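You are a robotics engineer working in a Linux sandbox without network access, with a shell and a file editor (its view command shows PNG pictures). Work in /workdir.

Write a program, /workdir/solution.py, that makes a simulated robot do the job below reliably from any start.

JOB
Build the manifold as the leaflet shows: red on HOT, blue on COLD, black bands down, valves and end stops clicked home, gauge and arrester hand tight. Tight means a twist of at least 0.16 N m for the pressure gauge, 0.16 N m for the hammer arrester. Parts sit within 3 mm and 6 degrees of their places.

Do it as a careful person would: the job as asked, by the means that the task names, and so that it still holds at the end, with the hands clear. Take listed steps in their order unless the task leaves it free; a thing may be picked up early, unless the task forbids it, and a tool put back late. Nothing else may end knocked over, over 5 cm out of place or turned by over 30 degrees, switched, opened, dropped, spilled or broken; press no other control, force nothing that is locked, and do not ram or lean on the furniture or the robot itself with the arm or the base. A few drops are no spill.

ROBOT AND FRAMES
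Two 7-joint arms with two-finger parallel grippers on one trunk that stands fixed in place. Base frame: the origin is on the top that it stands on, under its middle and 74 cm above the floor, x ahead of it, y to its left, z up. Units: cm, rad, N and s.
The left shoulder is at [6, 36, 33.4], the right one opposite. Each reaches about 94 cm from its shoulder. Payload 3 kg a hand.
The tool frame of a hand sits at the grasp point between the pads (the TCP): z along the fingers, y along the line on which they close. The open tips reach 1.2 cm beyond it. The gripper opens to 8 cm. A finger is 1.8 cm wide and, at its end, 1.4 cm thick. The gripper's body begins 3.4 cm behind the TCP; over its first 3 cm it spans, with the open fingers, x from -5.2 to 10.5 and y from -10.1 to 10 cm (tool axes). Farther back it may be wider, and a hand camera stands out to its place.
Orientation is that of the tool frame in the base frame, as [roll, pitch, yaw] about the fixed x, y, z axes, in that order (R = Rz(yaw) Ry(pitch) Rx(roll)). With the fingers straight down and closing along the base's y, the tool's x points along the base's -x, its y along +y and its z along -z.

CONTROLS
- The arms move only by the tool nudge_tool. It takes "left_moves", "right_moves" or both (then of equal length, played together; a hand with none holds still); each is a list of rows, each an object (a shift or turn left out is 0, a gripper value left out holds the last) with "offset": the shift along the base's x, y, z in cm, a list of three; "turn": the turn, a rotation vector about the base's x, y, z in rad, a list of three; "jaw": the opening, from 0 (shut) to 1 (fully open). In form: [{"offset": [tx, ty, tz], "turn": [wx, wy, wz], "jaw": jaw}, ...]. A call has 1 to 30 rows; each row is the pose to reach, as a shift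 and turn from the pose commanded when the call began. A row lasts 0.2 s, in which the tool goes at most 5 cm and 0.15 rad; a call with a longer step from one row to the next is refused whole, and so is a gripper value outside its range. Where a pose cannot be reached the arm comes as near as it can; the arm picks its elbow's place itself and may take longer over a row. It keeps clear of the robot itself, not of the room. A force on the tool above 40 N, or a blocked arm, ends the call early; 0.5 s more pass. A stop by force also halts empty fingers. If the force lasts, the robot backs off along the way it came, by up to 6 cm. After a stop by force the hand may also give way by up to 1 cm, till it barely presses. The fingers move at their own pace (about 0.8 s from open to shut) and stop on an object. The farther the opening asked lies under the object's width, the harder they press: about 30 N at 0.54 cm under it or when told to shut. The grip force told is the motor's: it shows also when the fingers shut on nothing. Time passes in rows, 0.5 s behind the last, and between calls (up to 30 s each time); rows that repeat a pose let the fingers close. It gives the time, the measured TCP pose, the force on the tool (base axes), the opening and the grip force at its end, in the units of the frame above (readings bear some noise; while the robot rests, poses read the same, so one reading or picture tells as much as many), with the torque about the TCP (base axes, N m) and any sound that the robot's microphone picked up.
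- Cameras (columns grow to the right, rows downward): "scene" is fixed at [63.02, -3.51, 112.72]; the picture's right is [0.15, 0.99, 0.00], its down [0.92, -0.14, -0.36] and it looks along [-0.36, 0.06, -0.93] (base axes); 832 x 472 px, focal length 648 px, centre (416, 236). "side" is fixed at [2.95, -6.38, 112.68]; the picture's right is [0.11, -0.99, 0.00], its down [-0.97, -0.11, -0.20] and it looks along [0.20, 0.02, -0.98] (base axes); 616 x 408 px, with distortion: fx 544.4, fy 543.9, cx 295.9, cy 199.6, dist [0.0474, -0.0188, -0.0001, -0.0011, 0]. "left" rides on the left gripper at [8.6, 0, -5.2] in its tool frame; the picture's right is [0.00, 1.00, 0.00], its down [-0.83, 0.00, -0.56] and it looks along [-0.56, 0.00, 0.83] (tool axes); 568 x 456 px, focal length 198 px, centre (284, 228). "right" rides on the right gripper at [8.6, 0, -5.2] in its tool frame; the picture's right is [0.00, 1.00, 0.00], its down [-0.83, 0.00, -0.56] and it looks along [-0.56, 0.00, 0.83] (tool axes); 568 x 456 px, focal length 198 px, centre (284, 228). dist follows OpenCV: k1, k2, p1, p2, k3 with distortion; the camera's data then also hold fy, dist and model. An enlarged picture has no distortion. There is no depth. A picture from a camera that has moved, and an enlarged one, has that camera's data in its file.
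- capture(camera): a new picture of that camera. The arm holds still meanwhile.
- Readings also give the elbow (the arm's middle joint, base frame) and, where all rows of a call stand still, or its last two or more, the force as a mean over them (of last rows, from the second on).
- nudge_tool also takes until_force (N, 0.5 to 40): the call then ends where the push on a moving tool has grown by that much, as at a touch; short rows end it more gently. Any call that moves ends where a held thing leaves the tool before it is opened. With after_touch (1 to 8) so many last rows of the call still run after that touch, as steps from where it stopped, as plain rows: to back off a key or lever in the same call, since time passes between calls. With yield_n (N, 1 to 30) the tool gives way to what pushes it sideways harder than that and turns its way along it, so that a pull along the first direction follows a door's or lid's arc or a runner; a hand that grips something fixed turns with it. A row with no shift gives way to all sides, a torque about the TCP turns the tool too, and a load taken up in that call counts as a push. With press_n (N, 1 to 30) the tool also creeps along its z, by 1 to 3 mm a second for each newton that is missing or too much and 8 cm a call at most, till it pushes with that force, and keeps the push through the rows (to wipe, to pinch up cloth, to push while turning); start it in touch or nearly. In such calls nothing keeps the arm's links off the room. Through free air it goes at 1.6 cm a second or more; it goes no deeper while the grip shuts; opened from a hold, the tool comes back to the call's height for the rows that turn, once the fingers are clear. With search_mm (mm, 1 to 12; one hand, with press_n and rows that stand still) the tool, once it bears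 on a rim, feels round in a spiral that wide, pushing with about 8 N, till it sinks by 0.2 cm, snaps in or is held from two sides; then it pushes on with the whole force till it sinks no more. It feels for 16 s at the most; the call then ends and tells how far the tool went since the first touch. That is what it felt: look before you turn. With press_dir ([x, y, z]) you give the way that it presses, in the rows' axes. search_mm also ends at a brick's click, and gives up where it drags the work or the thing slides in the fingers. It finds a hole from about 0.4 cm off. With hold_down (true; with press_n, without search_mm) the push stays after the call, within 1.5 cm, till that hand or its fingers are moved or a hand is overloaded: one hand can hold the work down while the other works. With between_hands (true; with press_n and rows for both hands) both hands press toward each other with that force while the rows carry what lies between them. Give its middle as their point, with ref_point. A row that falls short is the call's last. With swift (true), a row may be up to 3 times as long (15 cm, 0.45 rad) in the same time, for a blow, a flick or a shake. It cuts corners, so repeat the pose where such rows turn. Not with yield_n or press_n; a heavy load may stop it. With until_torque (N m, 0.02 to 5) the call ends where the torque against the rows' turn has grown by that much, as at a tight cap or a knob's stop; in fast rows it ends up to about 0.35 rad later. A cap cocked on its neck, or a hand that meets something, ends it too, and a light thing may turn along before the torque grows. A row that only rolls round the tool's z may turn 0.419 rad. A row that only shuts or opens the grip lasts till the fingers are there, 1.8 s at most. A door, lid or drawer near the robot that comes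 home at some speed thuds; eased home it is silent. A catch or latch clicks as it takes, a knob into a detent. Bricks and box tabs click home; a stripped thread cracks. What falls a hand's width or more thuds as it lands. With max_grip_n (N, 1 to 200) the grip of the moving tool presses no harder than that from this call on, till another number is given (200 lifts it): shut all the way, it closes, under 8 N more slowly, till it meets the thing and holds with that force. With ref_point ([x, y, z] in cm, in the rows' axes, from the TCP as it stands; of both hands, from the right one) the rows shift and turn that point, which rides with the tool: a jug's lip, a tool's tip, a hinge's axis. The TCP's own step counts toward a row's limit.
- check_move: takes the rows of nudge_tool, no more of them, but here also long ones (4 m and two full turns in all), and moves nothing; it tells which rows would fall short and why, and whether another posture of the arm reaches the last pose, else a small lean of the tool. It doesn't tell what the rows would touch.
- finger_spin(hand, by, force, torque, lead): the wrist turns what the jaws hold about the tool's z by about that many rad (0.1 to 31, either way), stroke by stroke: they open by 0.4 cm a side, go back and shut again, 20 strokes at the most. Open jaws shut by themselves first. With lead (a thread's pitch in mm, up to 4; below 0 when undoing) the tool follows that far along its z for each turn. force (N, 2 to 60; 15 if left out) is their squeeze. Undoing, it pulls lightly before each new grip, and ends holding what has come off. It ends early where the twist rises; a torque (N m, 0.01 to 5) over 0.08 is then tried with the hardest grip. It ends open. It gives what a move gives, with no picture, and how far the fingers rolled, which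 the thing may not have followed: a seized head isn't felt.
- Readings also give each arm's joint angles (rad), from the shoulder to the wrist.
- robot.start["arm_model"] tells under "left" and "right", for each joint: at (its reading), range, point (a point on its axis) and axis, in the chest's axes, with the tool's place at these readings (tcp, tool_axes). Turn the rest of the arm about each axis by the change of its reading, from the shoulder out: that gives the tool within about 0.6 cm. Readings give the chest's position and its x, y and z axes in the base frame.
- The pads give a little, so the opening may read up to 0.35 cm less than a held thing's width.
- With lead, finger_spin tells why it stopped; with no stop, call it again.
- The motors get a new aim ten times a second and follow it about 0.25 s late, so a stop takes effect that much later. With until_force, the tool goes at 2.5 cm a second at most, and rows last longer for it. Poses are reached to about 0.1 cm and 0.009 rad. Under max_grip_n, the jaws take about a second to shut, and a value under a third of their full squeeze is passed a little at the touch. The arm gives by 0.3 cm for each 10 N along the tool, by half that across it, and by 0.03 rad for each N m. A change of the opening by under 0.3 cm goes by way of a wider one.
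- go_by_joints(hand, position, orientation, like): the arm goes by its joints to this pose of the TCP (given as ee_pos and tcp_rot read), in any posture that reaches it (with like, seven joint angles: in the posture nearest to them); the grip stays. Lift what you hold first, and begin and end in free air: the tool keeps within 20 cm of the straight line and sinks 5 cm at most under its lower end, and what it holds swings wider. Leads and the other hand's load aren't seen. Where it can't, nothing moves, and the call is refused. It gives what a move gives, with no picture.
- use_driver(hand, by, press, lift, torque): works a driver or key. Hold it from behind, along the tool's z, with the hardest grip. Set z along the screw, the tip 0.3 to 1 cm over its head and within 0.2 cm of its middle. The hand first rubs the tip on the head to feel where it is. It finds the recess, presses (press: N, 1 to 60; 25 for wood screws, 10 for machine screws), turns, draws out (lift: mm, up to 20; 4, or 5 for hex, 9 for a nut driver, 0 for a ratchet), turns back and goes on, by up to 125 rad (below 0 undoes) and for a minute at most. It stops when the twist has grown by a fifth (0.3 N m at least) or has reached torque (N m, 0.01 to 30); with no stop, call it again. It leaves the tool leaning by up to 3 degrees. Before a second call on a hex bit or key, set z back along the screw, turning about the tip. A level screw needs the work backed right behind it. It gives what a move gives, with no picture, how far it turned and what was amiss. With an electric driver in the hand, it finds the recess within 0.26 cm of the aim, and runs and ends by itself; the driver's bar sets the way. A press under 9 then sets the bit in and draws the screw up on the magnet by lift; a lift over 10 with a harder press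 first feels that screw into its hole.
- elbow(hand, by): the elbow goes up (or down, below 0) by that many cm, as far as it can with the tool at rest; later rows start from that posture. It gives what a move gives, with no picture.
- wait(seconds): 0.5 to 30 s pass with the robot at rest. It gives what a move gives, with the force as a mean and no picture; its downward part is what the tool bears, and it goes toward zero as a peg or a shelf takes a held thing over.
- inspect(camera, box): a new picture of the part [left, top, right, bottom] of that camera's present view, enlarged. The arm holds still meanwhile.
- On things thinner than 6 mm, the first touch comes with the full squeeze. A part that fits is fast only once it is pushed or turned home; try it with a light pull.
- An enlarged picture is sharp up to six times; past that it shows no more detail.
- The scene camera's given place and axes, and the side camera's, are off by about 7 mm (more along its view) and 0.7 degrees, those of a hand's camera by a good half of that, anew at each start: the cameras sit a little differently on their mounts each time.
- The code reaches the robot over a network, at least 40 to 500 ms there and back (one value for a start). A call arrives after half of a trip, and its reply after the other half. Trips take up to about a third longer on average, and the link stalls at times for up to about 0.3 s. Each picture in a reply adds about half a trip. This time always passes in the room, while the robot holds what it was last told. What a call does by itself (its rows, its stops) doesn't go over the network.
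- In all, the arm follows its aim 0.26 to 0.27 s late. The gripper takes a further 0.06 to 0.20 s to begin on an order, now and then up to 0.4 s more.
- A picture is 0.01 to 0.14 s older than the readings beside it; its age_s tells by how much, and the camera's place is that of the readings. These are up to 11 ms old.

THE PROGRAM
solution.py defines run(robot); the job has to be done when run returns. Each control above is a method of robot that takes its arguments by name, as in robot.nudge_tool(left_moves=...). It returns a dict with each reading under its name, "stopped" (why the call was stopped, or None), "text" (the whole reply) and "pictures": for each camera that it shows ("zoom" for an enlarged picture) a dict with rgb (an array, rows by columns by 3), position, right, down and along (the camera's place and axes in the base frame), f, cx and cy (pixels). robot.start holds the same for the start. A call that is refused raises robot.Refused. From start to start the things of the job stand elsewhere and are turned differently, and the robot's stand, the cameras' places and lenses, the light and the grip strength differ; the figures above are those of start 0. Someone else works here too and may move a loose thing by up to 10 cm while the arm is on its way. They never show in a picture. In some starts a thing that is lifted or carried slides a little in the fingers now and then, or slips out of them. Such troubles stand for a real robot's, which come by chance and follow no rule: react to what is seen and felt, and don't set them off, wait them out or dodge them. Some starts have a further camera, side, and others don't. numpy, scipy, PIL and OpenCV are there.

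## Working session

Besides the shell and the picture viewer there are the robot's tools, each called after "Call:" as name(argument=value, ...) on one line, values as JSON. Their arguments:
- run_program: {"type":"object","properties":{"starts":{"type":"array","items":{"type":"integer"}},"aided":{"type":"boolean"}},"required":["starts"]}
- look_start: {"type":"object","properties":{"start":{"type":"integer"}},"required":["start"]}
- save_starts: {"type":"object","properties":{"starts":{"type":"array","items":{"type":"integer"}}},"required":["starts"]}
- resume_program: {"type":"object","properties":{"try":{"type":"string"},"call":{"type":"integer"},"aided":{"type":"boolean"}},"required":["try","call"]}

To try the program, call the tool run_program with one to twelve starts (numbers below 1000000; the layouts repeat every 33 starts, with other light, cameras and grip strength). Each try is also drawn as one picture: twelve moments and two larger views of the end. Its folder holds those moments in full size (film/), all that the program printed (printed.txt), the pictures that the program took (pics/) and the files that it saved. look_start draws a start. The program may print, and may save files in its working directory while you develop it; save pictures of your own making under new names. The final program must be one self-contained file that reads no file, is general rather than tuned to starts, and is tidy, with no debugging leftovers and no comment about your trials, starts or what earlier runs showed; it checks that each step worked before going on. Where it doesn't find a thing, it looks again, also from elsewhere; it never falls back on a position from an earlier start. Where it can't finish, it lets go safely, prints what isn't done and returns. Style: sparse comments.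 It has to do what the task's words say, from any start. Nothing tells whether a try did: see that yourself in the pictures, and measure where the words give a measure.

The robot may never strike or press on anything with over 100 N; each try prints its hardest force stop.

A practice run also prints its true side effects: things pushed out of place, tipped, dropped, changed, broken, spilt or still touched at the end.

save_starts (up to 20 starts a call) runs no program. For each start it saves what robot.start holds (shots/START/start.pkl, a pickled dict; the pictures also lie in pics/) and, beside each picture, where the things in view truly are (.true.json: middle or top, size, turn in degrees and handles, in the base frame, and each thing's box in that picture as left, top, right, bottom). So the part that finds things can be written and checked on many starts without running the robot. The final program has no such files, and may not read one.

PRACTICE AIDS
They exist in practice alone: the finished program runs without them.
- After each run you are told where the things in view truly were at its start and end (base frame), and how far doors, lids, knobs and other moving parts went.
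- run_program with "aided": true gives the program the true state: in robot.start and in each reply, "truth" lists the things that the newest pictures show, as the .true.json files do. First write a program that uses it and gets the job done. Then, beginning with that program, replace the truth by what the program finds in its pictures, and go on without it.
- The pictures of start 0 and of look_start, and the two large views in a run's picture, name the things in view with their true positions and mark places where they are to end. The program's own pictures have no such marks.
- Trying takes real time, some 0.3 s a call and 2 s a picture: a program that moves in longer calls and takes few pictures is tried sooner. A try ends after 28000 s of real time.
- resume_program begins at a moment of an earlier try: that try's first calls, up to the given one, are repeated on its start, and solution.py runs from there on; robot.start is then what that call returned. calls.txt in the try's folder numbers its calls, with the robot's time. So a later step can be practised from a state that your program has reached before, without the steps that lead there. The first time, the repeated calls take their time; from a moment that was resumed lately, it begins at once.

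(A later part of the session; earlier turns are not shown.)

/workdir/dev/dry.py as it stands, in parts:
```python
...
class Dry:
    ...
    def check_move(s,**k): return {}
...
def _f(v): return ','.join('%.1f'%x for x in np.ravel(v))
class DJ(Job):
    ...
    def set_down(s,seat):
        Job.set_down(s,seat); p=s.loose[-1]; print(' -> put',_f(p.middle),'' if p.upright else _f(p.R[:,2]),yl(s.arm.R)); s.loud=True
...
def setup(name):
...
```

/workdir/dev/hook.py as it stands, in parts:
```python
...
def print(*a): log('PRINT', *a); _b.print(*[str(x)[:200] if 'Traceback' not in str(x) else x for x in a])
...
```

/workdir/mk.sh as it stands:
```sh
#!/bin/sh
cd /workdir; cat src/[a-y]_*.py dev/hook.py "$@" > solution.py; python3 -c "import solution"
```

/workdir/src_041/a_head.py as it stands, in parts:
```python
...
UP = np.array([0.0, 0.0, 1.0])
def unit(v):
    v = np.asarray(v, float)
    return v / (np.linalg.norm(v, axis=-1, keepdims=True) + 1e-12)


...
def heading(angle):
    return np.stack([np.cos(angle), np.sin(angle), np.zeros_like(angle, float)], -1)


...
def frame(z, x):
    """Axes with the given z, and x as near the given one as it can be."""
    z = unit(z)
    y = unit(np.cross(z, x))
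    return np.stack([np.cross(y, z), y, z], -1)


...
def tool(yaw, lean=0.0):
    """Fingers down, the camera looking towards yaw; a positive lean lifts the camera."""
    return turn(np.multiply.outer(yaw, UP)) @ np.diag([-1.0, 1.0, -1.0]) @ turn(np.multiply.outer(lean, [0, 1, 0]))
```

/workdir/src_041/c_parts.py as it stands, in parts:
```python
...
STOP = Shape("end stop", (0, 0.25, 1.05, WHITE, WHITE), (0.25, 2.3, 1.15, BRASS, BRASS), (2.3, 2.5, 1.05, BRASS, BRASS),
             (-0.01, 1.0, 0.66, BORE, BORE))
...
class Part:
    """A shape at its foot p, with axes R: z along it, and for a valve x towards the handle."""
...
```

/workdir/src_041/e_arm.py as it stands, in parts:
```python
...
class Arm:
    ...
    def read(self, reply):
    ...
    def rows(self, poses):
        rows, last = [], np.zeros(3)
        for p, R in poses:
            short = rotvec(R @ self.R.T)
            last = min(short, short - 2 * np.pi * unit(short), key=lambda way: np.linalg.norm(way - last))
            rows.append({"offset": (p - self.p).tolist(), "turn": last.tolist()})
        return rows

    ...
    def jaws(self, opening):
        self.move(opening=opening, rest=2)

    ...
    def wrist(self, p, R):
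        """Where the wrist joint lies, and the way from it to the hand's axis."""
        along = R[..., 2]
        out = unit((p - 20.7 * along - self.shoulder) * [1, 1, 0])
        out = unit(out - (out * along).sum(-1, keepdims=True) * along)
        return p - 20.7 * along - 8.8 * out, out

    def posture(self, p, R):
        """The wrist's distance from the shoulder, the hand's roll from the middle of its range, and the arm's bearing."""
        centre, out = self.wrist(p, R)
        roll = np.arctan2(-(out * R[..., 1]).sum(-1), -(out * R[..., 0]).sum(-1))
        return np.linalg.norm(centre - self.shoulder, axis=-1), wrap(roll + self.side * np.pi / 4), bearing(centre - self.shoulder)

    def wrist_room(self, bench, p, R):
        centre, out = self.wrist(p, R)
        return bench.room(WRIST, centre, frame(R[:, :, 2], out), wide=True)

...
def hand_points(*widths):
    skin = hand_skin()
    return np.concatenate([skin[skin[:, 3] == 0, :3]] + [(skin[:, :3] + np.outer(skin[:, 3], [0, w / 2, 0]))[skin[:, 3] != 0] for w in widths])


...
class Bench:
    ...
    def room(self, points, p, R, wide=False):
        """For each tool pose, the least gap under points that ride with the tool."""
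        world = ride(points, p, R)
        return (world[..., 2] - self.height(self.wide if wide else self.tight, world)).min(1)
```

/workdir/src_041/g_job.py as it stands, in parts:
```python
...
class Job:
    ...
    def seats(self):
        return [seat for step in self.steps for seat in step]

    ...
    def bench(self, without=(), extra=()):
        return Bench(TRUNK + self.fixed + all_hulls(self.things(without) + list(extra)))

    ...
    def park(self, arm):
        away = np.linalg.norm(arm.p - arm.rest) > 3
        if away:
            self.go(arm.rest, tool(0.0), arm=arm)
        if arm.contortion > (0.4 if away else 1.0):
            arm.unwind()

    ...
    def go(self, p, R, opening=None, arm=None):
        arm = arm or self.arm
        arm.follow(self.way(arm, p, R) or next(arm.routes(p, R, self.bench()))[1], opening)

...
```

View /workdir/v/a.png

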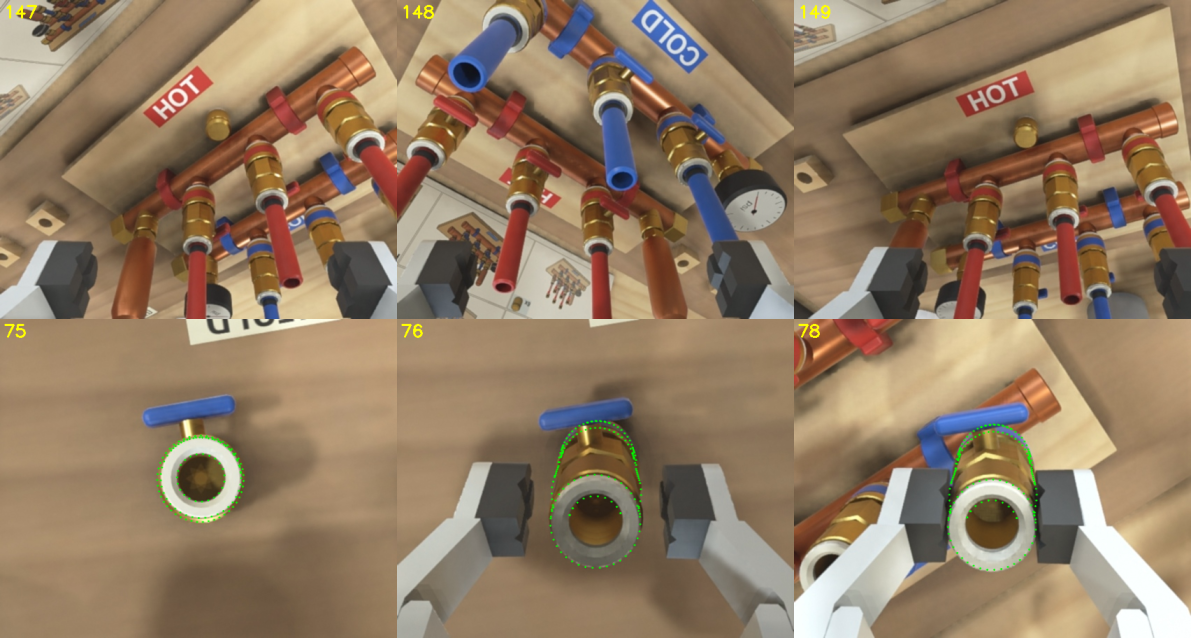

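```bash
cd /workdir; f(){ grep -v "joints\|unwind\|  ->" runs/041_start$1/log.txt | cut -c1-330; }; for s in 21 23; do echo == $s; f $s | grep search | head -2;  f $s | tail -22 | cut -c1-200; done; echo == 28;  grep -v "unwind\|  ->" runs/041_start28/log.txt | cut -c1-200 | awk -F'[[ ]' '$2>1095' | head -40
```

```text
== 21
[115 151] search 37.50,-6.49,0.00 60 views 0 23 [1, 1, 6, 6, 6] missing []
[423 854] search 28.98,34.06,2.00 14 views 49 3 [0, 0, 4, 6, 6] bval(36.52,27.02,0.90 m0.78) rval(29.22,34.09,0.90 m0.82) bval(29.03,27.01,0.90 m0.78) missing []
[1444 2176] search 37.50,-6.49,0.00 60 views 165 12 [0, 0, 0, 0, 1] missing []
[1448 2184]   cannot follow right 23.36,-36.12,27.00 y0.52 l0.80 roll -0.39 ["row 4 (row 4: the arm would meet the robot's body; short by 2.7 cm and 0.0 rad; another posture of the arm rea"] -0.54,-0.
[1449 2184]   cannot follow right 28.36,-36.16,27.00 y0.52 l0.80 roll -0.34 ["row 4 (row 4: the arm would meet the robot's body; short by 2.7 cm and 0.0 rad; another posture of the arm rea"] -0.54,-0.
[1450 2184]   cannot follow right 33.36,-36.19,27.00 y0.52 l0.80 roll -0.31 ["row 4 (row 4: the arm would meet the robot's body; short by 2.8 cm and 0.0 rad; another posture of the arm rea"] -0.54,-0.
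[1451 2184]   cannot follow right 23.01,-39.47,27.00 y-0.73 l0.80 roll -1.18 ["row 4 (row 4: the arm would meet the robot's body; short by 2.2 cm and 0.0 rad; another posture of the arm rea"] -0.54,-0
[1452 2184]   cannot follow right 27.91,-40.47,27.00 y-0.73 l0.80 roll -1.23 ["row 4 (row 4: the arm would meet the robot's body; short by 2.2 cm and 0.0 rad; another posture of the arm rea"] -0.54,-0
[1453 2184]   cannot follow right 32.80,-41.48,27.00 y-0.73 l0.80 roll -1.26 ["row 4 (row 4: the arm would meet the robot's body; short by 2.2 cm and 0.0 rad; another posture of the arm rea"] -0.54,-0
[1455 2187]   cannot follow right 23.27,-34.90,27.00 y0.52 l0.88 roll -0.42 ["row 4 (row 4: the arm would meet the robot's body; short by 2.5 cm and 0.0 rad; another posture of the arm rea"] -0.54,-0.
[1456 2187]   cannot follow right 28.26,-34.59,27.00 y0.52 l0.88 roll -0.38 ["row 4 (row 4: the arm would meet the robot's body; short by 2.5 cm and 0.0 rad; another posture of the arm rea"] -0.54,-0.
[1457 2187]   cannot follow right 33.25,-34.27,27.00 y0.52 l0.88 roll -0.35 ["row 4 (row 4: the arm would meet the robot's body; short by 2.4 cm and 0.0 rad; another posture of the arm rea"] -0.54,-0.
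[1458 2187]   cannot follow right 22.67,-40.64,27.00 y-0.73 l0.88 roll -1.15 ["row 4 (row 4: the arm would meet the robot's body; short by 2.0 cm and 0.0 rad; another posture of the arm rea"] -0.54,-0
[1459 2187]   cannot follow right 27.48,-41.99,27.00 y-0.73 l0.88 roll -1.19 ["row 4 (row 4: the arm would meet the robot's body; short by 2.0 cm and 0.0 rad; another posture of the arm rea"] -0.54,-0
[1460 2187]   cannot follow right 32.30,-43.33,27.00 y-0.73 l0.88 roll -1.22 ["row 4 (row 4: the arm would meet the robot's body; short by 2.0 cm and 0.0 rad; another posture of the arm rea"] -0.54,-0
[1462 2190]   cannot follow right 23.93,-37.55,27.00 y0.27 l0.88 roll -0.49 ["row 4 (row 4: the arm would meet the robot's body; short by 1.4 cm and 0.0 rad; another posture of the arm rea"] -0.54,-0.
[1463 2190]   cannot follow right 28.42,-37.94,27.00 y0.27 l0.88 roll -0.46 ["row 4 (row 4: the arm would meet the robot's body; short by 1.4 cm and 0.0 rad; another posture of the arm rea"] -0.54,-0.
[1464 2190]   cannot follow right 33.40,-38.38,27.00 y0.27 l0.88 roll -0.44 ["row 4 (row 4: the arm would meet the robot's body; short by 1.4 cm and 0.0 rad; another posture of the arm rea"] -0.54,-0.
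[1465 2190]   cannot follow right 23.87,-38.19,27.00 y-0.48 l0.88 roll -1.08 ["row 4 (row 4: the arm would meet the robot's body; short by 1.0 cm and 0.0 rad; another posture of the arm rea"] -0.54,-0
[1466 2190]   cannot follow right 28.33,-38.74,27.00 y-0.48 l0.88 roll -1.11 ["row 4 (row 4: the arm would meet the robot's body; short by 0.9 cm and 0.0 rad; another posture of the arm rea"] -0.54,-0
[1467 2190]   cannot follow right 33.30,-39.35,27.00 y-0.48 l0.88 roll -1.13 ["row 4 (row 4: the arm would meet the robot's body; short by 0.9 cm and 0.0 rad; another posture of the arm rea"] -0.54,-0
[1467 2190] PRINT Stopped: no end stop is in sight and in reach
[1467 2190] PRINT Not done: end stop 3 on COLD
[1467 2190] end
== 23
[116 158] search 37.50,-6.49,0.00 60 views 0 23 [1, 1, 6, 6, 6] missing []
[1127 1924] search 37.50,-6.49,0.00 60 views 114 12 [0, 0, 0, 0, 1] missing []
[1134 1930]   cannot follow right 23.25,-37.58,27.00 y-0.61 l0.80 roll -1.17 ["row 4 (row 4: the arm would meet the robot's body; short by 2.3 cm and 0.0 rad; another posture of the arm rea"] -0.36,-0
[1135 1930]   cannot follow right 28.23,-38.03,27.00 y-0.61 l0.80 roll -1.22 ["row 4 (row 4: the arm would meet the robot's body; short by 2.3 cm and 0.0 rad; another posture of the arm rea"] -0.36,-0
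[1136 1930]   cannot follow right 33.21,-38.49,27.00 y-0.61 l0.80 roll -1.25 ["row 4 (row 4: the arm would meet the robot's body; short by 2.2 cm and 0.0 rad; another posture of the arm rea"] -0.36,-0
[1149 1946] inspect v128 end stop 3 on COLD False None
[1207 2018] search 37.50,-6.49,0.00 60 views 129 12 [0, 0, 0, 0, 1] missing []
[1212 2027]   cannot follow right 23.17,-33.86,27.00 y0.64 l0.80 roll -0.40 ["row 4 (row 4: the arm would meet the robot's body; short by 3.0 cm and 0.0 rad; another posture of the arm rea"] -0.16,-0.
[1213 2027]   cannot follow right 28.13,-33.25,27.00 y0.64 l0.80 roll -0.35 ["row 4 (row 4: the arm would meet the robot's body; short by 3.1 cm and 0.0 rad; another posture of the arm rea"] -0.16,-0.
[1214 2027]   cannot follow right 33.09,-32.63,27.00 y0.64 l0.80 roll -0.32 ["row 4 (row 4: the arm would meet the robot's body; short by 3.0 cm and 0.0 rad; another posture of the arm rea"] -0.16,-0.
[1215 2027]   cannot follow right 23.22,-37.64,27.00 y-0.61 l0.80 roll -1.17 ["row 4 (row 4: the arm would meet the robot's body; short by 2.5 cm and 0.0 rad; another posture of the arm rea"] -0.16,-0
[1216 2027]   cannot follow right 28.19,-38.12,27.00 y-0.61 l0.80 roll -1.22 ["row 4 (row 4: the arm would meet the robot's body; short by 2.5 cm and 0.0 rad; another posture of the arm rea"] -0.16,-0
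[1217 2027]   cannot follow right 33.17,-38.60,27.00 y-0.61 l0.80 roll -1.25 ["row 4 (row 4: the arm would meet the robot's body; short by 2.5 cm and 0.0 rad; another posture of the arm rea"] -0.16,-0
[1230 2042] inspect v143 end stop 3 on COLD False None
[1289 2122] search 37.50,-6.49,0.00 60 views 144 12 [0, 0, 0, 0, 1] missing []
[1293 2127]   cannot follow right 23.13,-33.78,27.00 y0.64 l0.80 roll -0.40 ["row 4 (row 4: the arm would meet the robot's body; short by 2.7 cm and 0.0 rad; another posture of the arm rea"] -0.36,-0.
[1294 2127]   cannot follow right 28.09,-33.14,27.00 y0.64 l0.80 roll -0.35 ["row 4 (row 4: the arm would meet the robot's body; short by 2.9 cm and 0.0 rad; another posture of the arm rea"] -0.36,-0.
[1295 2127]   cannot follow right 33.05,-32.50,27.00 y0.64 l0.80 roll -0.32 ["row 4 (row 4: the arm would meet the robot's body; short by 2.8 cm and 0.0 rad; another posture of the arm rea"] -0.36,-0.
[1296 2127]   cannot follow right 23.20,-37.56,27.00 y-0.61 l0.80 roll -1.17 ["row 4 (row 4: the arm would meet the robot's body; short by 2.3 cm and 0.0 rad; another posture of the arm rea"] -0.36,-0
[1297 2127]   cannot follow right 28.18,-38.02,27.00 y-0.61 l0.80 roll -1.22 ["row 4 (row 4: the arm would meet the robot's body; short by 2.3 cm and 0.0 rad; another posture of the arm rea"] -0.36,-0
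[1298 2127]   cannot follow right 33.16,-38.48,27.00 y-0.61 l0.80 roll -1.25 ["row 4 (row 4: the arm would meet the robot's body; short by 2.2 cm and 0.0 rad; another posture of the arm rea"] -0.36,-0
[1298 2127] PRINT Stopped: no end stop is in sight and in reach
[1298 2127] PRINT Not done: end stop 3 on COLD
[1298 2127] end
== 28
[1100 1996] search 37.50,-1.48,0.00 60 views 106 12 [0, 0, 0, 0, 1] end(19.95,-32.56,1.31 ax -0.99,-0.00,-0.11 m0.63) missing []
[1104 2004] GRASP right end(19.95,-32.56,1.31 ax -0.99,-0.00,-0.11 m0.63) y-0.20 l0.75 cost 39.8 open 8.0
[1108 2010]   confirm v118 -0.08,-0.08,-0.22 m0.79
[1112 2017]   confirm v119 -0.08,-0.10,-0.18 m0.85
[1114 2021]   held end(-1.63,-0.00,-0.30 ax 0.65,-0.00,0.76 m0.85) w 2.19
[1115 2023]   insert end stop 3 on COLD None -11.46,-21.83,-13.94
[1115 2023] set_down
[1121 2036]   stopped: stopped in row 4 (right hand): the force on the tool passed its limit at 40 N (the readings are from after the stop); the commanded pose is now the me
[1121 2036] PRINT end stop 3 on COLD: the right arm was stopped on its way: stopped in row 4 (right hand): the force on the tool passed its limit at 40 N (the readings are from after the stop); the co
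[1121 2036] set_down
[1126 2043]   stopped: stopped in row 4 (right hand): the force on the tool passed its limit at 40 N (the readings are from after the stop); the commanded pose is now the me
[1126 2043] PRINT end stop 3 on COLD: the right arm was stopped on its way: stopped in row 4 (right hand): the force on the tool passed its limit at 40 N (the readings are from after the stop); the co
[1126 2043] set_down
[1131 2050]   stopped: stopped in row 4 (right hand): the force on the tool passed its limit at 40 N (the readings are from after the stop); the commanded pose is now the me
[1131 2050] PRINT end stop 3 on COLD: the right arm was stopped on its way: stopped in row 4 (right hand): the force on the tool passed its limit at 40 N (the readings are from after the stop); the co
[1131 2050] set_down
[1136 2057]   stopped: stopped in row 4 (right hand): the force on the tool passed its limit at 40 N (the readings are from after the stop); the commanded pose is now the me
[1136 2057] PRINT end stop 3 on COLD: the right arm was stopped on its way: stopped in row 4 (right hand): the force on the tool passed its limit at 40 N (the readings are from after the stop); the co
[1136 2057] set_down
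[1141 2064]   stopped: stopped in row 5 (right hand): the force on the tool passed its limit at 40 N (the readings are from after the stop); the commanded pose is now the me
[1141 2064] PRINT end stop 3 on COLD: the right arm was stopped on its way: stopped in row 5 (right hand): the force on the tool passed its limit at 40 N (the readings are from after the stop); the co
[1141 2064] set_down
[1146 2072]   stopped: stopped in row 5 (right hand): the force on the tool passed its limit at 44 N (the readings are from after the stop); the commanded pose is now the me
[1146 2072] PRINT end stop 3 on COLD: the right arm was stopped on its way: stopped in row 5 (right hand): the force on the tool passed its limit at 44 N (the readings are from after the stop); the co
[1146 2072] set_down
[1151 2079]   stopped: stopped in row 5 (right hand): the force on the tool passed its limit at 40 N (the readings are from after the stop); the commanded pose is now the me
[1151 2079] PRINT end stop 3 on COLD: the right arm was stopped on its way: stopped in row 5 (right hand): the force on the tool passed its limit at 40 N (the readings are from after the stop); the co
[1151 2079] set_down
[1156 2086]   stopped: stopped in row 4 (right hand): the force on the tool passed its limit at 40 N (the readings are from after the stop); the commanded pose is now the me
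[1156 2086] PRINT end stop 3 on COLD: the right arm was stopped on its way: stopped in row 4 (right hand): the force on the tool passed its limit at 40 N (the readings are from after the stop); the co
[1156 2086] set_down
[1161 2094]   stopped: stopped in row 4 (right hand): the force on the tool passed its limit at 40 N (the readings are from after the stop); the commanded pose is now the me
[1161 2094] PRINT end stop 3 on COLD: the right arm was stopped on its way: stopped in row 4 (right hand): the force on the tool passed its limit at 40 N (the readings are from after the stop); the co
[1161 2094] set_down
[1166 2101]   stopped: stopped in row 5 (right hand): the force on the tool passed its limit at 47 N (the readings are from after the stop); the commanded pose is now the me
[1166 2101] PRINT end stop 3 on COLD: the right arm was stopped on its way: stopped in row 5 (right hand): the force on the tool passed its limit at 47 N (the readings are from after the stop); the co
[1166 2101] set_down
[1171 2108]   stopped: stopped in row 5 (right hand): the force on the tool passed its limit at 44 N (the readings are from after the stop); the commanded pose is now the me
[1171 2108] PRINT end stop 3 on COLD: the right arm was stopped on its way: stopped in row 5 (right hand): the force on the tool passed its limit at 44 N (the readings are from after the stop); the co
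[1171 2108] set_down
```

```bash
cd /workdir; f(){ grep -v "joints\|unwind\|  ->" runs/041_start$1/log.txt | cut -c1-210; };  f 21 | awk -F'[[ ]' '$2>1200 && $2<1445' | grep -v "cannot"; echo;  f 21 | awk -F'[[ ]' '$2<200' | grep -v "cannot" | head; echo;  f 28 | awk -F'[[ ]' '$2>1020 && $2<1104';  grep joints runs/041_start28/log.txt | tail -3; sed -n '/^def hand_boxes/,/^class Camera/p' src/b_view.py
```

```text
[1254 1957] search 37.50,-6.49,0.00 60 views 131 12 [0, 0, 0, 0, 1] missing []
[1291 1985] inspect v145 end stop 3 on COLD False d 0.29,-0.45,-0.51 r 1.27,-0.61,0.00 m0.43
[1347 2057] search 37.50,-6.49,0.00 60 views 146 12 [0, 0, 0, 0, 0] missing []
[1348 2057] GRASP left end(32.92,-13.86,17.34 m0.43) y-1.83 l0.02 cost 2.3 open 3.5
[1352 2062] PRINT end stop 3 on COLD: the end stop is not where it was
[1371 2086] inspect v161 end stop 3 on COLD False None
[1385 2106] search 32.91,-13.89,2.00 14 views 162 3 [0, 0, 0, 0, 0] missing ['end stop 3 on COLD']
[1444 2176] search 37.50,-6.49,0.00 60 views 165 12 [0, 0, 0, 0, 1] missing []

[58 79] board 37.50,-6.49,0.00 0.0008 -0.13,-0.07,-0.34,-0.39,-0.04,0.18 -0.14,0.20,-0.77,-0.32,-0.85,0.05
[115 151] search 37.50,-6.49,0.00 60 views 0 23 [1, 1, 6, 6, 6] missing []
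[135 184] GRASP left gau(51.92,22.50,0.90 m0.88) y-1.13 l0.00 cost 0.4 open 6.2
[145 199]   held gau(-0.15,-0.00,4.35 ax 0.02,-0.00,-1.00 m0.99) w 4.93
[153 206]   hold v26 True d -0.04,-0.01,0.09 0.03,0.61,0.00 m0.92 y-1.42 l0.01
[161 218]   touch 32.69,7.83,7.66 F -1.28,0.17,-0.03
[168 228]   caught True 32.62,7.83,7.56 F -3.60,2.44,4.55 1.76,-2.36,-6.31
[168 228]   insert gauge on COLD True -0.07,0.03,0.47
[184 247]   track -0.06,0.09,0.00 -0.0000
[184 247] inspect v29 gauge on COLD False d -0.00,0.01,0.52 r 0.25,-0.48,0.00 m0.99

[1024 1893]   cannot follow right 24.24,-31.47,27.00 y-0.19 l0.70 roll -1.11 ["row 5 (row 5: the arm would meet the robot's body; short by 0.6 cm and 0.0 rad; another posture of the arm rea"] 0.22,-0.35,0.68,2.
[1025 1893]   cannot follow right 27.64,-30.63,27.00 y-0.19 l0.70 roll -1.14 ["row 5 (row 5: the arm would meet the robot's body; short by 0.7 cm and 0.0 rad; another posture of the arm rea"] 0.22,-0.35,0.68,2.
[1026 1893]   cannot follow right 32.49,-29.42,27.00 y-0.19 l0.70 roll -1.16 ["row 5 (row 5: the arm would meet the robot's body; short by 0.5 cm and 0.0 rad; another posture of the arm rea"] 0.22,-0.35,0.68,2.
[1038 1906] inspect v105 end stop 3 on COLD False None
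[1100 1996] search 37.50,-1.48,0.00 60 views 106 12 [0, 0, 0, 0, 1] end(19.95,-32.56,1.31 ax -0.99,-0.00,-0.11 m0.63) missing []
[963 1800]   joints right 0.36,0.39,0.81,1.92,-0.45,1.57,-0.17 32.65,5.41,23.51 y1.54 l0.61 roll -0.27
[1037 1906]   joints right -0.09,0.19,0.93,1.83,-0.07,1.65,0.18 40.60,-0.64,35.10 y0.69 l0.45 roll -0.88
[1065 1947]   joints right 0.16,-1.05,1.02,2.84,0.90,1.23,0.09 19.42,-7.48,23.98 y0.35 l-0.00 roll -1.57
def hand_boxes(width, grow=0.0):
    """The gripper in its tool frame: the fingers, the palm, and then what lies behind the camera."""
    half = width / 2
    finger = [box([-0.9, half, -0.8], [0.9, half + 1.4, 1.2], grow), box([-1.05, half, -3.6], [1.05, half + 2.6, -0.8], grow)]
    return [*finger, *(piece * [1, -1, 1] for piece in finger), box([-2.0, -10.3, -5.5], [2.0, 10.3, -3.5], grow),
            box([-3.1, -10.3, -12], [3.1, 10.3, -5.5], grow), box([-5.3, -1.6, -8.5], [10.8, 1.6, -3.4], grow),
            box([-4.0, -9.5, -17], [4.0, 9.5, -12], grow), box([-4.5, -4.5, -26], [4.5, 4.5, -12], grow)]


class Camera:
```

View /workdir/runs/041_start28/film.png

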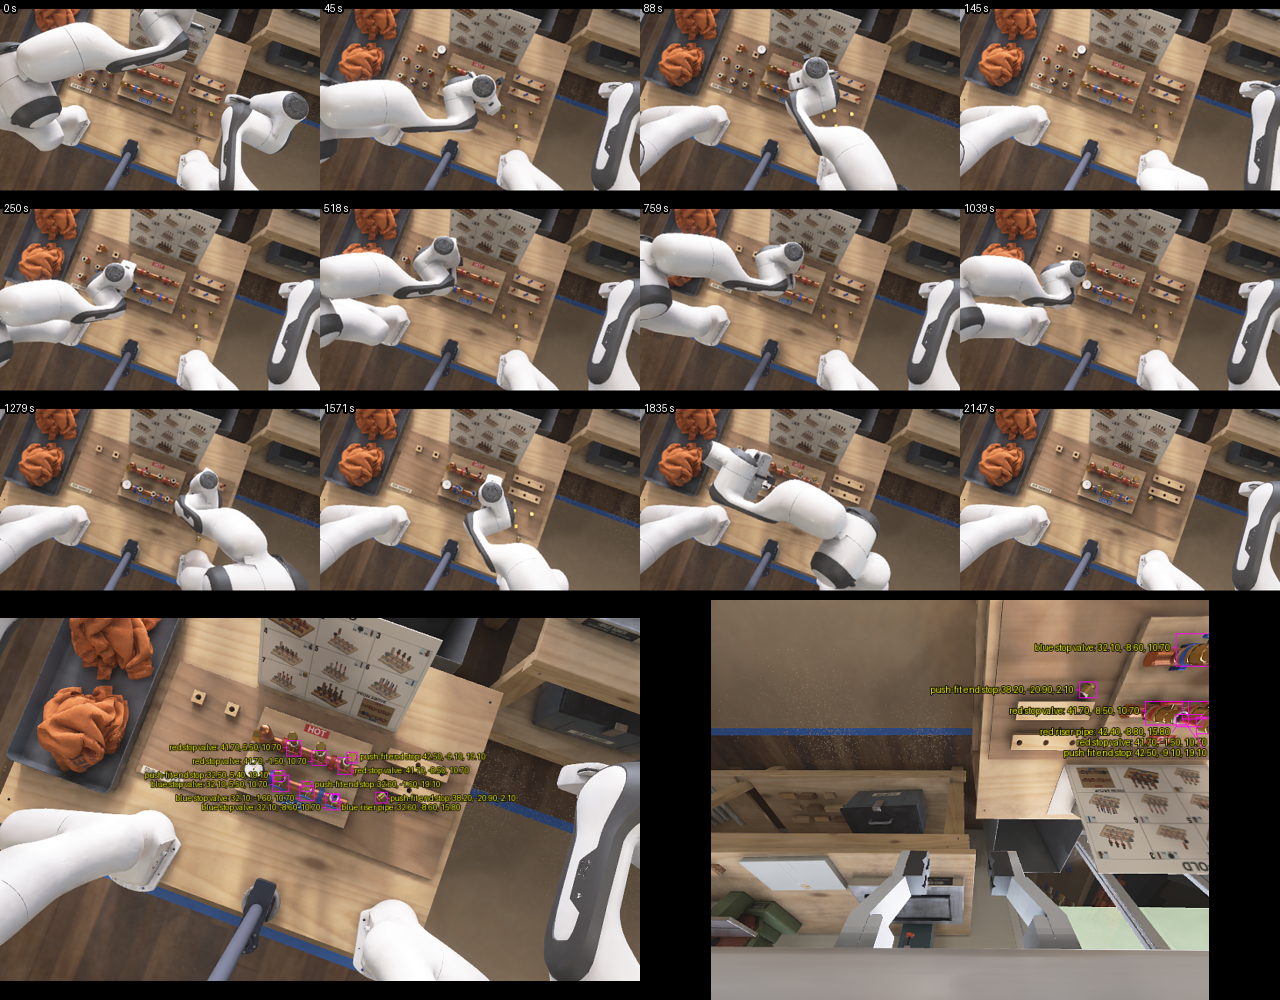

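```bash
cd /workdir; sed -n '1113,1127p' runs/041_start28/calls.txt | cut -c1-330; cat dev/dry.py; cat dev/kin.py | head -60
```

```text
1113 2019.5 s nudge_tool
1114 2021.2 s nudge_tool
1115 2023.1 s nudge_tool
1116 2025.5 s check_move
1117 2025.9 s check_move
1118 2027.8 s nudge_tool
1119 2030.7 s nudge_tool
1120 2033.5 s nudge_tool
1121 2035.8 s nudge_tool
1122 2038.4 s check_move
1123 2038.8 s check_move
1124 2040.0 s nudge_tool
1125 2041.2 s nudge_tool
1126 2042.9 s nudge_tool
1127 2045.6 s check_move
exec(open('/workdir/dev/rv.py').read())
class Dry:
    Refused=ValueError
    def __init__(s):
        s.start=dict(FakeRobot.start); s.st=dict(s.start); s.n=0; s.grip=0
    def nudge_tool(s,**k):
        h='left' if 'left_moves' in k else 'right'; r=k[h+'_moves'][-1]; st=s.st=dict(s.st); s.n+=1
        st[h+'_ee_pos']=np.add(st[h+'_ee_pos'],r['offset']); st[h+'_contact_force']=[0,0,0]; st[h+'_joint angles']=[0]*7
        st[h+'_tcp_rot']=(Rot.from_rotvec(r['turn'])*Rot.from_euler('xyz',st[h+'_tcp_rot'])).as_euler('xyz')
        if 'jaw' in r: st[h+'_width']=r['jaw']*8 or s.grip
        return st
    def check_move(s,**k): return {}
    def finger_spin(s,**k): return dict(s.st,stopped='twist')
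Arm.look=lambda *a:None
def _f(v): return ','.join('%.1f'%x for x in np.ravel(v))
class DJ(Job):
    def find_jig(s): return []
    def survey(s,views=()): pass
    def confirm(s,p,v): return p
    def check_hold(s): return True
    def track(s,*a): pass
    def inspect(s,seats): pass
    def tighten(s): return True
    def take_hold(s,g):
        s.robot.grip=GRIPS[g.part.shape].width; p=g.part
        if g.cost>6 or s.loud: print('   %s(%s%s) %s %.1f'%(p.shape.name[:3],_f(p.middle),'' if p.upright else ' ax '+_f(p.R[:,2]),g.arm.name[0],g.cost),yl(g.R),_f(p.within(g.p,g.R).at(GRIPS[p.shape].height)),'mg %.2f'%g.arm.margin(hand_points(g.opening),g.p[None],g.R[None])[0],end='')
        s.loud=s.shown=g.cost>6 or s.loud; s.loud=False
        Job.take_hold(s,g)
    def set_down(s,seat):
        Job.set_down(s,seat); p=s.loose[-1]; print(' -> put',_f(p.middle),'' if p.upright else _f(p.R[:,2]),yl(s.arm.R)); s.loud=True
    def catch(s,seat): return True
    def insert(s,seat):
        r=Job.insert(s,seat)
        if r and s.shown: print(' -> in',seat.name,yl(s.arm.R))
        return r
def setup(name):
    if name.isdigit():
        c=pickle.load(open(f'/workdir/dev/cal{name}.pkl','rb')); b=Board(c['board'][0]*[1,1,0],0); ps=[grounded(p) for p in parts_of(int(name))]
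        fixed=[b.at(MAT)]+[b.at(w) for w in WOODWORK+TRAY]+all_hulls(b.fittings())+find_leaflet(load(int(name))[2],b)
    else:
        d=pickle.load(open(glob.glob(f'/workdir/runs/{name}/views.pkl')[0],'rb')); b=Board(*d['board']); fixed=d['fixed']; ps=[mkpart(t) for t in d.get('first',d['loose'])]
    j=DJ(Dry()); j.board,j.steps,j.fixed,j.loose,j.loud=b,leaflet_steps(b),fixed,[p for p in ps if p.middle[1]>-44],False
    j.ground=Bench([b.at(h) for h in(MAT,*WOODWORK)])
    return j
if sys.argv[0].endswith('dry.py'):
  for name in sys.argv[1:]:
    j=setup(name); t=time.time()
    try: j.build(); r='ok'
    except (Stuck,Setback) as e: r='STUCK %s; left %s'%(e,[_f(p.middle) for p in j.loose][:3])
    print(name,r,'%d calls %.0f s'%(j.robot.n,time.time()-t),flush=True)
class Chain:
    def __init__(s, model, origin):
        s.at=np.array(model['at']); s.lo,s.hi=np.array(model['range']).T
        s.pt=np.array(model['point'])+origin; s.ax=np.array(model['axis']); s.ax/=np.linalg.norm(s.ax,axis=1)[:,None]
        s.tcp=np.array(model['tcp'])+origin; s.R=np.array(model['tool_axes']).T
    def fk(s,q):
        n=len(q); R=np.tile(np.eye(3),(n,1,1)); t=np.zeros((n,3)); P=[];A=[]
        for j in range(7):
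            p=R@s.pt[j]+t; a=R@s.ax[j]; P.append(p);A.append(a)
            Q=Rot.from_rotvec(a*(q[:,j]-s.at[j])[:,None]).as_matrix()
            R=Q@R; t=np.einsum('nij,nj->ni',Q,t-p)+p
        return R@s.tcp+t,R@s.R,np.stack(P,1),np.stack(A,1)
    def ik(s,p,R,q,it=40,m=0.06):
        q=np.array(q,float)
        for i in range(it):
            t,Q,P,A=s.fk(q)
            e=np.c_[(p-t)/20,Rot.from_matrix(R@Q.transpose(0,2,1)).as_rotvec()]
            J=np.concatenate([np.cross(A,t[:,None]-P)/20,A],2).transpose(0,2,1)
            for k in range(2):
                d=np.einsum('nij,ni->nj',J,np.linalg.solve(J@J.transpose(0,2,1)+0.003*np.eye(6),e[...,None])[...,0])
                if k==0: J=J*~(((q<=s.lo+m)&(d<0))|((q>=s.hi-m)&(d>0)))[:,None,:]
            q=np.clip(q+d*np.minimum(1,0.4/(abs(d).max(1,keepdims=True)+1e-9)),s.lo+m,s.hi-m)
        return q,np.linalg.norm(e,axis=1)<0.005
def grasp(yaw,lean): return down(yaw)*Rot.from_rotvec([0,lean,0])
```

```bash
cd /workdir; cat > dev/t_28.py <<'EOF'
exec(open('/workdir/dev/dry.py').read())
j=setup('041_start28'); j.loose=[]
for s in j.seats[:-1]: s.part,s.fast=s.goal,True
a=j.arm=j.arms[1]
a.move(np.array([21.,-32.5,5]),tool(-.2,.75)); j.robot.grip=2.19; a.jaws(0)
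a.held=Part(STOP,np.array([-1.63,0,-.3]),frame([.65,0,.76],[0,1,0])); j.taken=a.load
mv=Arm.move
def move(s,p=None,R=None,*aa,**k):
    r=mv(s,p,R,*aa,**k); c,o=s.wrist(s.p,s.R); b=j.bench()
    print(_f(s.p),yl(s.R),'wrist',_f(c),_f(o),'room',_f(s.wrist_room(b,s.p[None],s.R[None])),_f(b.room(hand_points(2.2),s.p[None],s.R[None],True)),'roll %.2f'%s.posture(s.p,s.R)[1]); return r
Arm.move=move
j.set_down(j.seats[-1])
EOF
timeout 300 python3 dev/t_28.py; ls runs/041_start28/film | head -20
```

```text
22.9,-32.0,22.0 (-0.2, 0.75) wrist 30.2,-36.3,42.8 0.7,0.2,-0.6 room 35.3 19.6 roll -1.11
31.7,-23.4,22.0 (1.08, 0.8) wrist 32.1,-12.6,41.7 0.7,0.3,-0.6 room 14.9 8.9 roll -0.22
40.4,-14.8,22.0 (2.36, 0.86) wrist 23.5,-10.3,36.2 0.7,0.8,-0.1 room 22.9 1.7 roll 0.68
25.5,-24.0,5.1 (2.36, 0.86) wrist 9.6,-20.0,20.5 0.5,0.8,-0.2 room 9.1 2.4 roll 0.49
25.5,-24.0,3.7 (2.36, 0.86) wrist 9.6,-20.0,19.1 0.5,0.8,-0.2 room 7.7 1.0 roll 0.49
25.5,-24.0,2.3 (2.36, 0.86) wrist 9.6,-20.0,17.7 0.5,0.8,-0.2 room 6.3 -0.4 roll 0.49
25.5,-24.0,2.3 (2.36, 0.86) wrist 9.6,-20.0,17.7 0.5,0.8,-0.2 room 6.3 -2.4 roll 0.49
21.2,-19.7,7.5 (2.36, 0.86) wrist 6.2,-15.9,23.9 0.4,0.8,-0.3 room 12.7 5.1 roll 0.34
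 -> put 25.4,-24.0,2.0 0.7,-0.7,0.0 (2.36, 0.86)
00_0s.png
01_45s.png
02_88s.png
03_145s.png
04_250s.png
05_518s.png
06_759s.png
07_1039s.png
08_1279s.png
09_1571s.png
10_1835s.png
11_2147s.png
```

```bash
cd /workdir
cat > dev/x_probe.py <<'EOF'
def run(robot):
    import re, pickle
    job = Job(robot); arm = job.arms[1]; job.park(job.arms[0])
    job.go(np.array([34., -36, 27]), tool(0, .8), arm=arm)
    seed = int(robot.start['pictures']['right']['rgb'].sum()) % 99991; rng = np.random.default_rng(seed); out = []
    for w in (3.6, 5.8, 8.0):
        arm.jaws(w)
        for i in range(130):
            az, psi, t, lat, h = rng.uniform([-.3, -.8, .7, -3, 1.6], [.3, .8, 1.1, 3, 4])
            R = tool(az + psi, t); c = arm.shoulder * [1, 1, 0] + heading(az) * 11.3 + UP * h + lat * R[:, 1]
            f = unit(R[:, 2] * [1, 1, 0]); a, b = c - 9 * f, c + 5 * f
            r = robot.check_move(right_moves=arm.rows([(a + UP * 10 - 4 * f, R), (a, R), (b, R)]))
            txt = ' '.join(str(v) for k, v in r.items() if 'short' in k)
            out.append((w, az, psi, t, lat, h, a, b, R, txt))
    pickle.dump(out, open('probe.pkl', 'wb'))
    _b.print(out[0][-1])
EOF
./mk.sh dev/x_probe.py; sed -n '/^def tool/,$p' src/a_head.py
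```

```text
def tool(yaw, lean=0.0):
    """Fingers down, the camera looking towards yaw; a positive lean lifts the camera."""
    return turn(np.multiply.outer(yaw, UP)) @ np.diag([-1.0, 1.0, -1.0]) @ turn(np.multiply.outer(lean, [0, 1, 0]))
```

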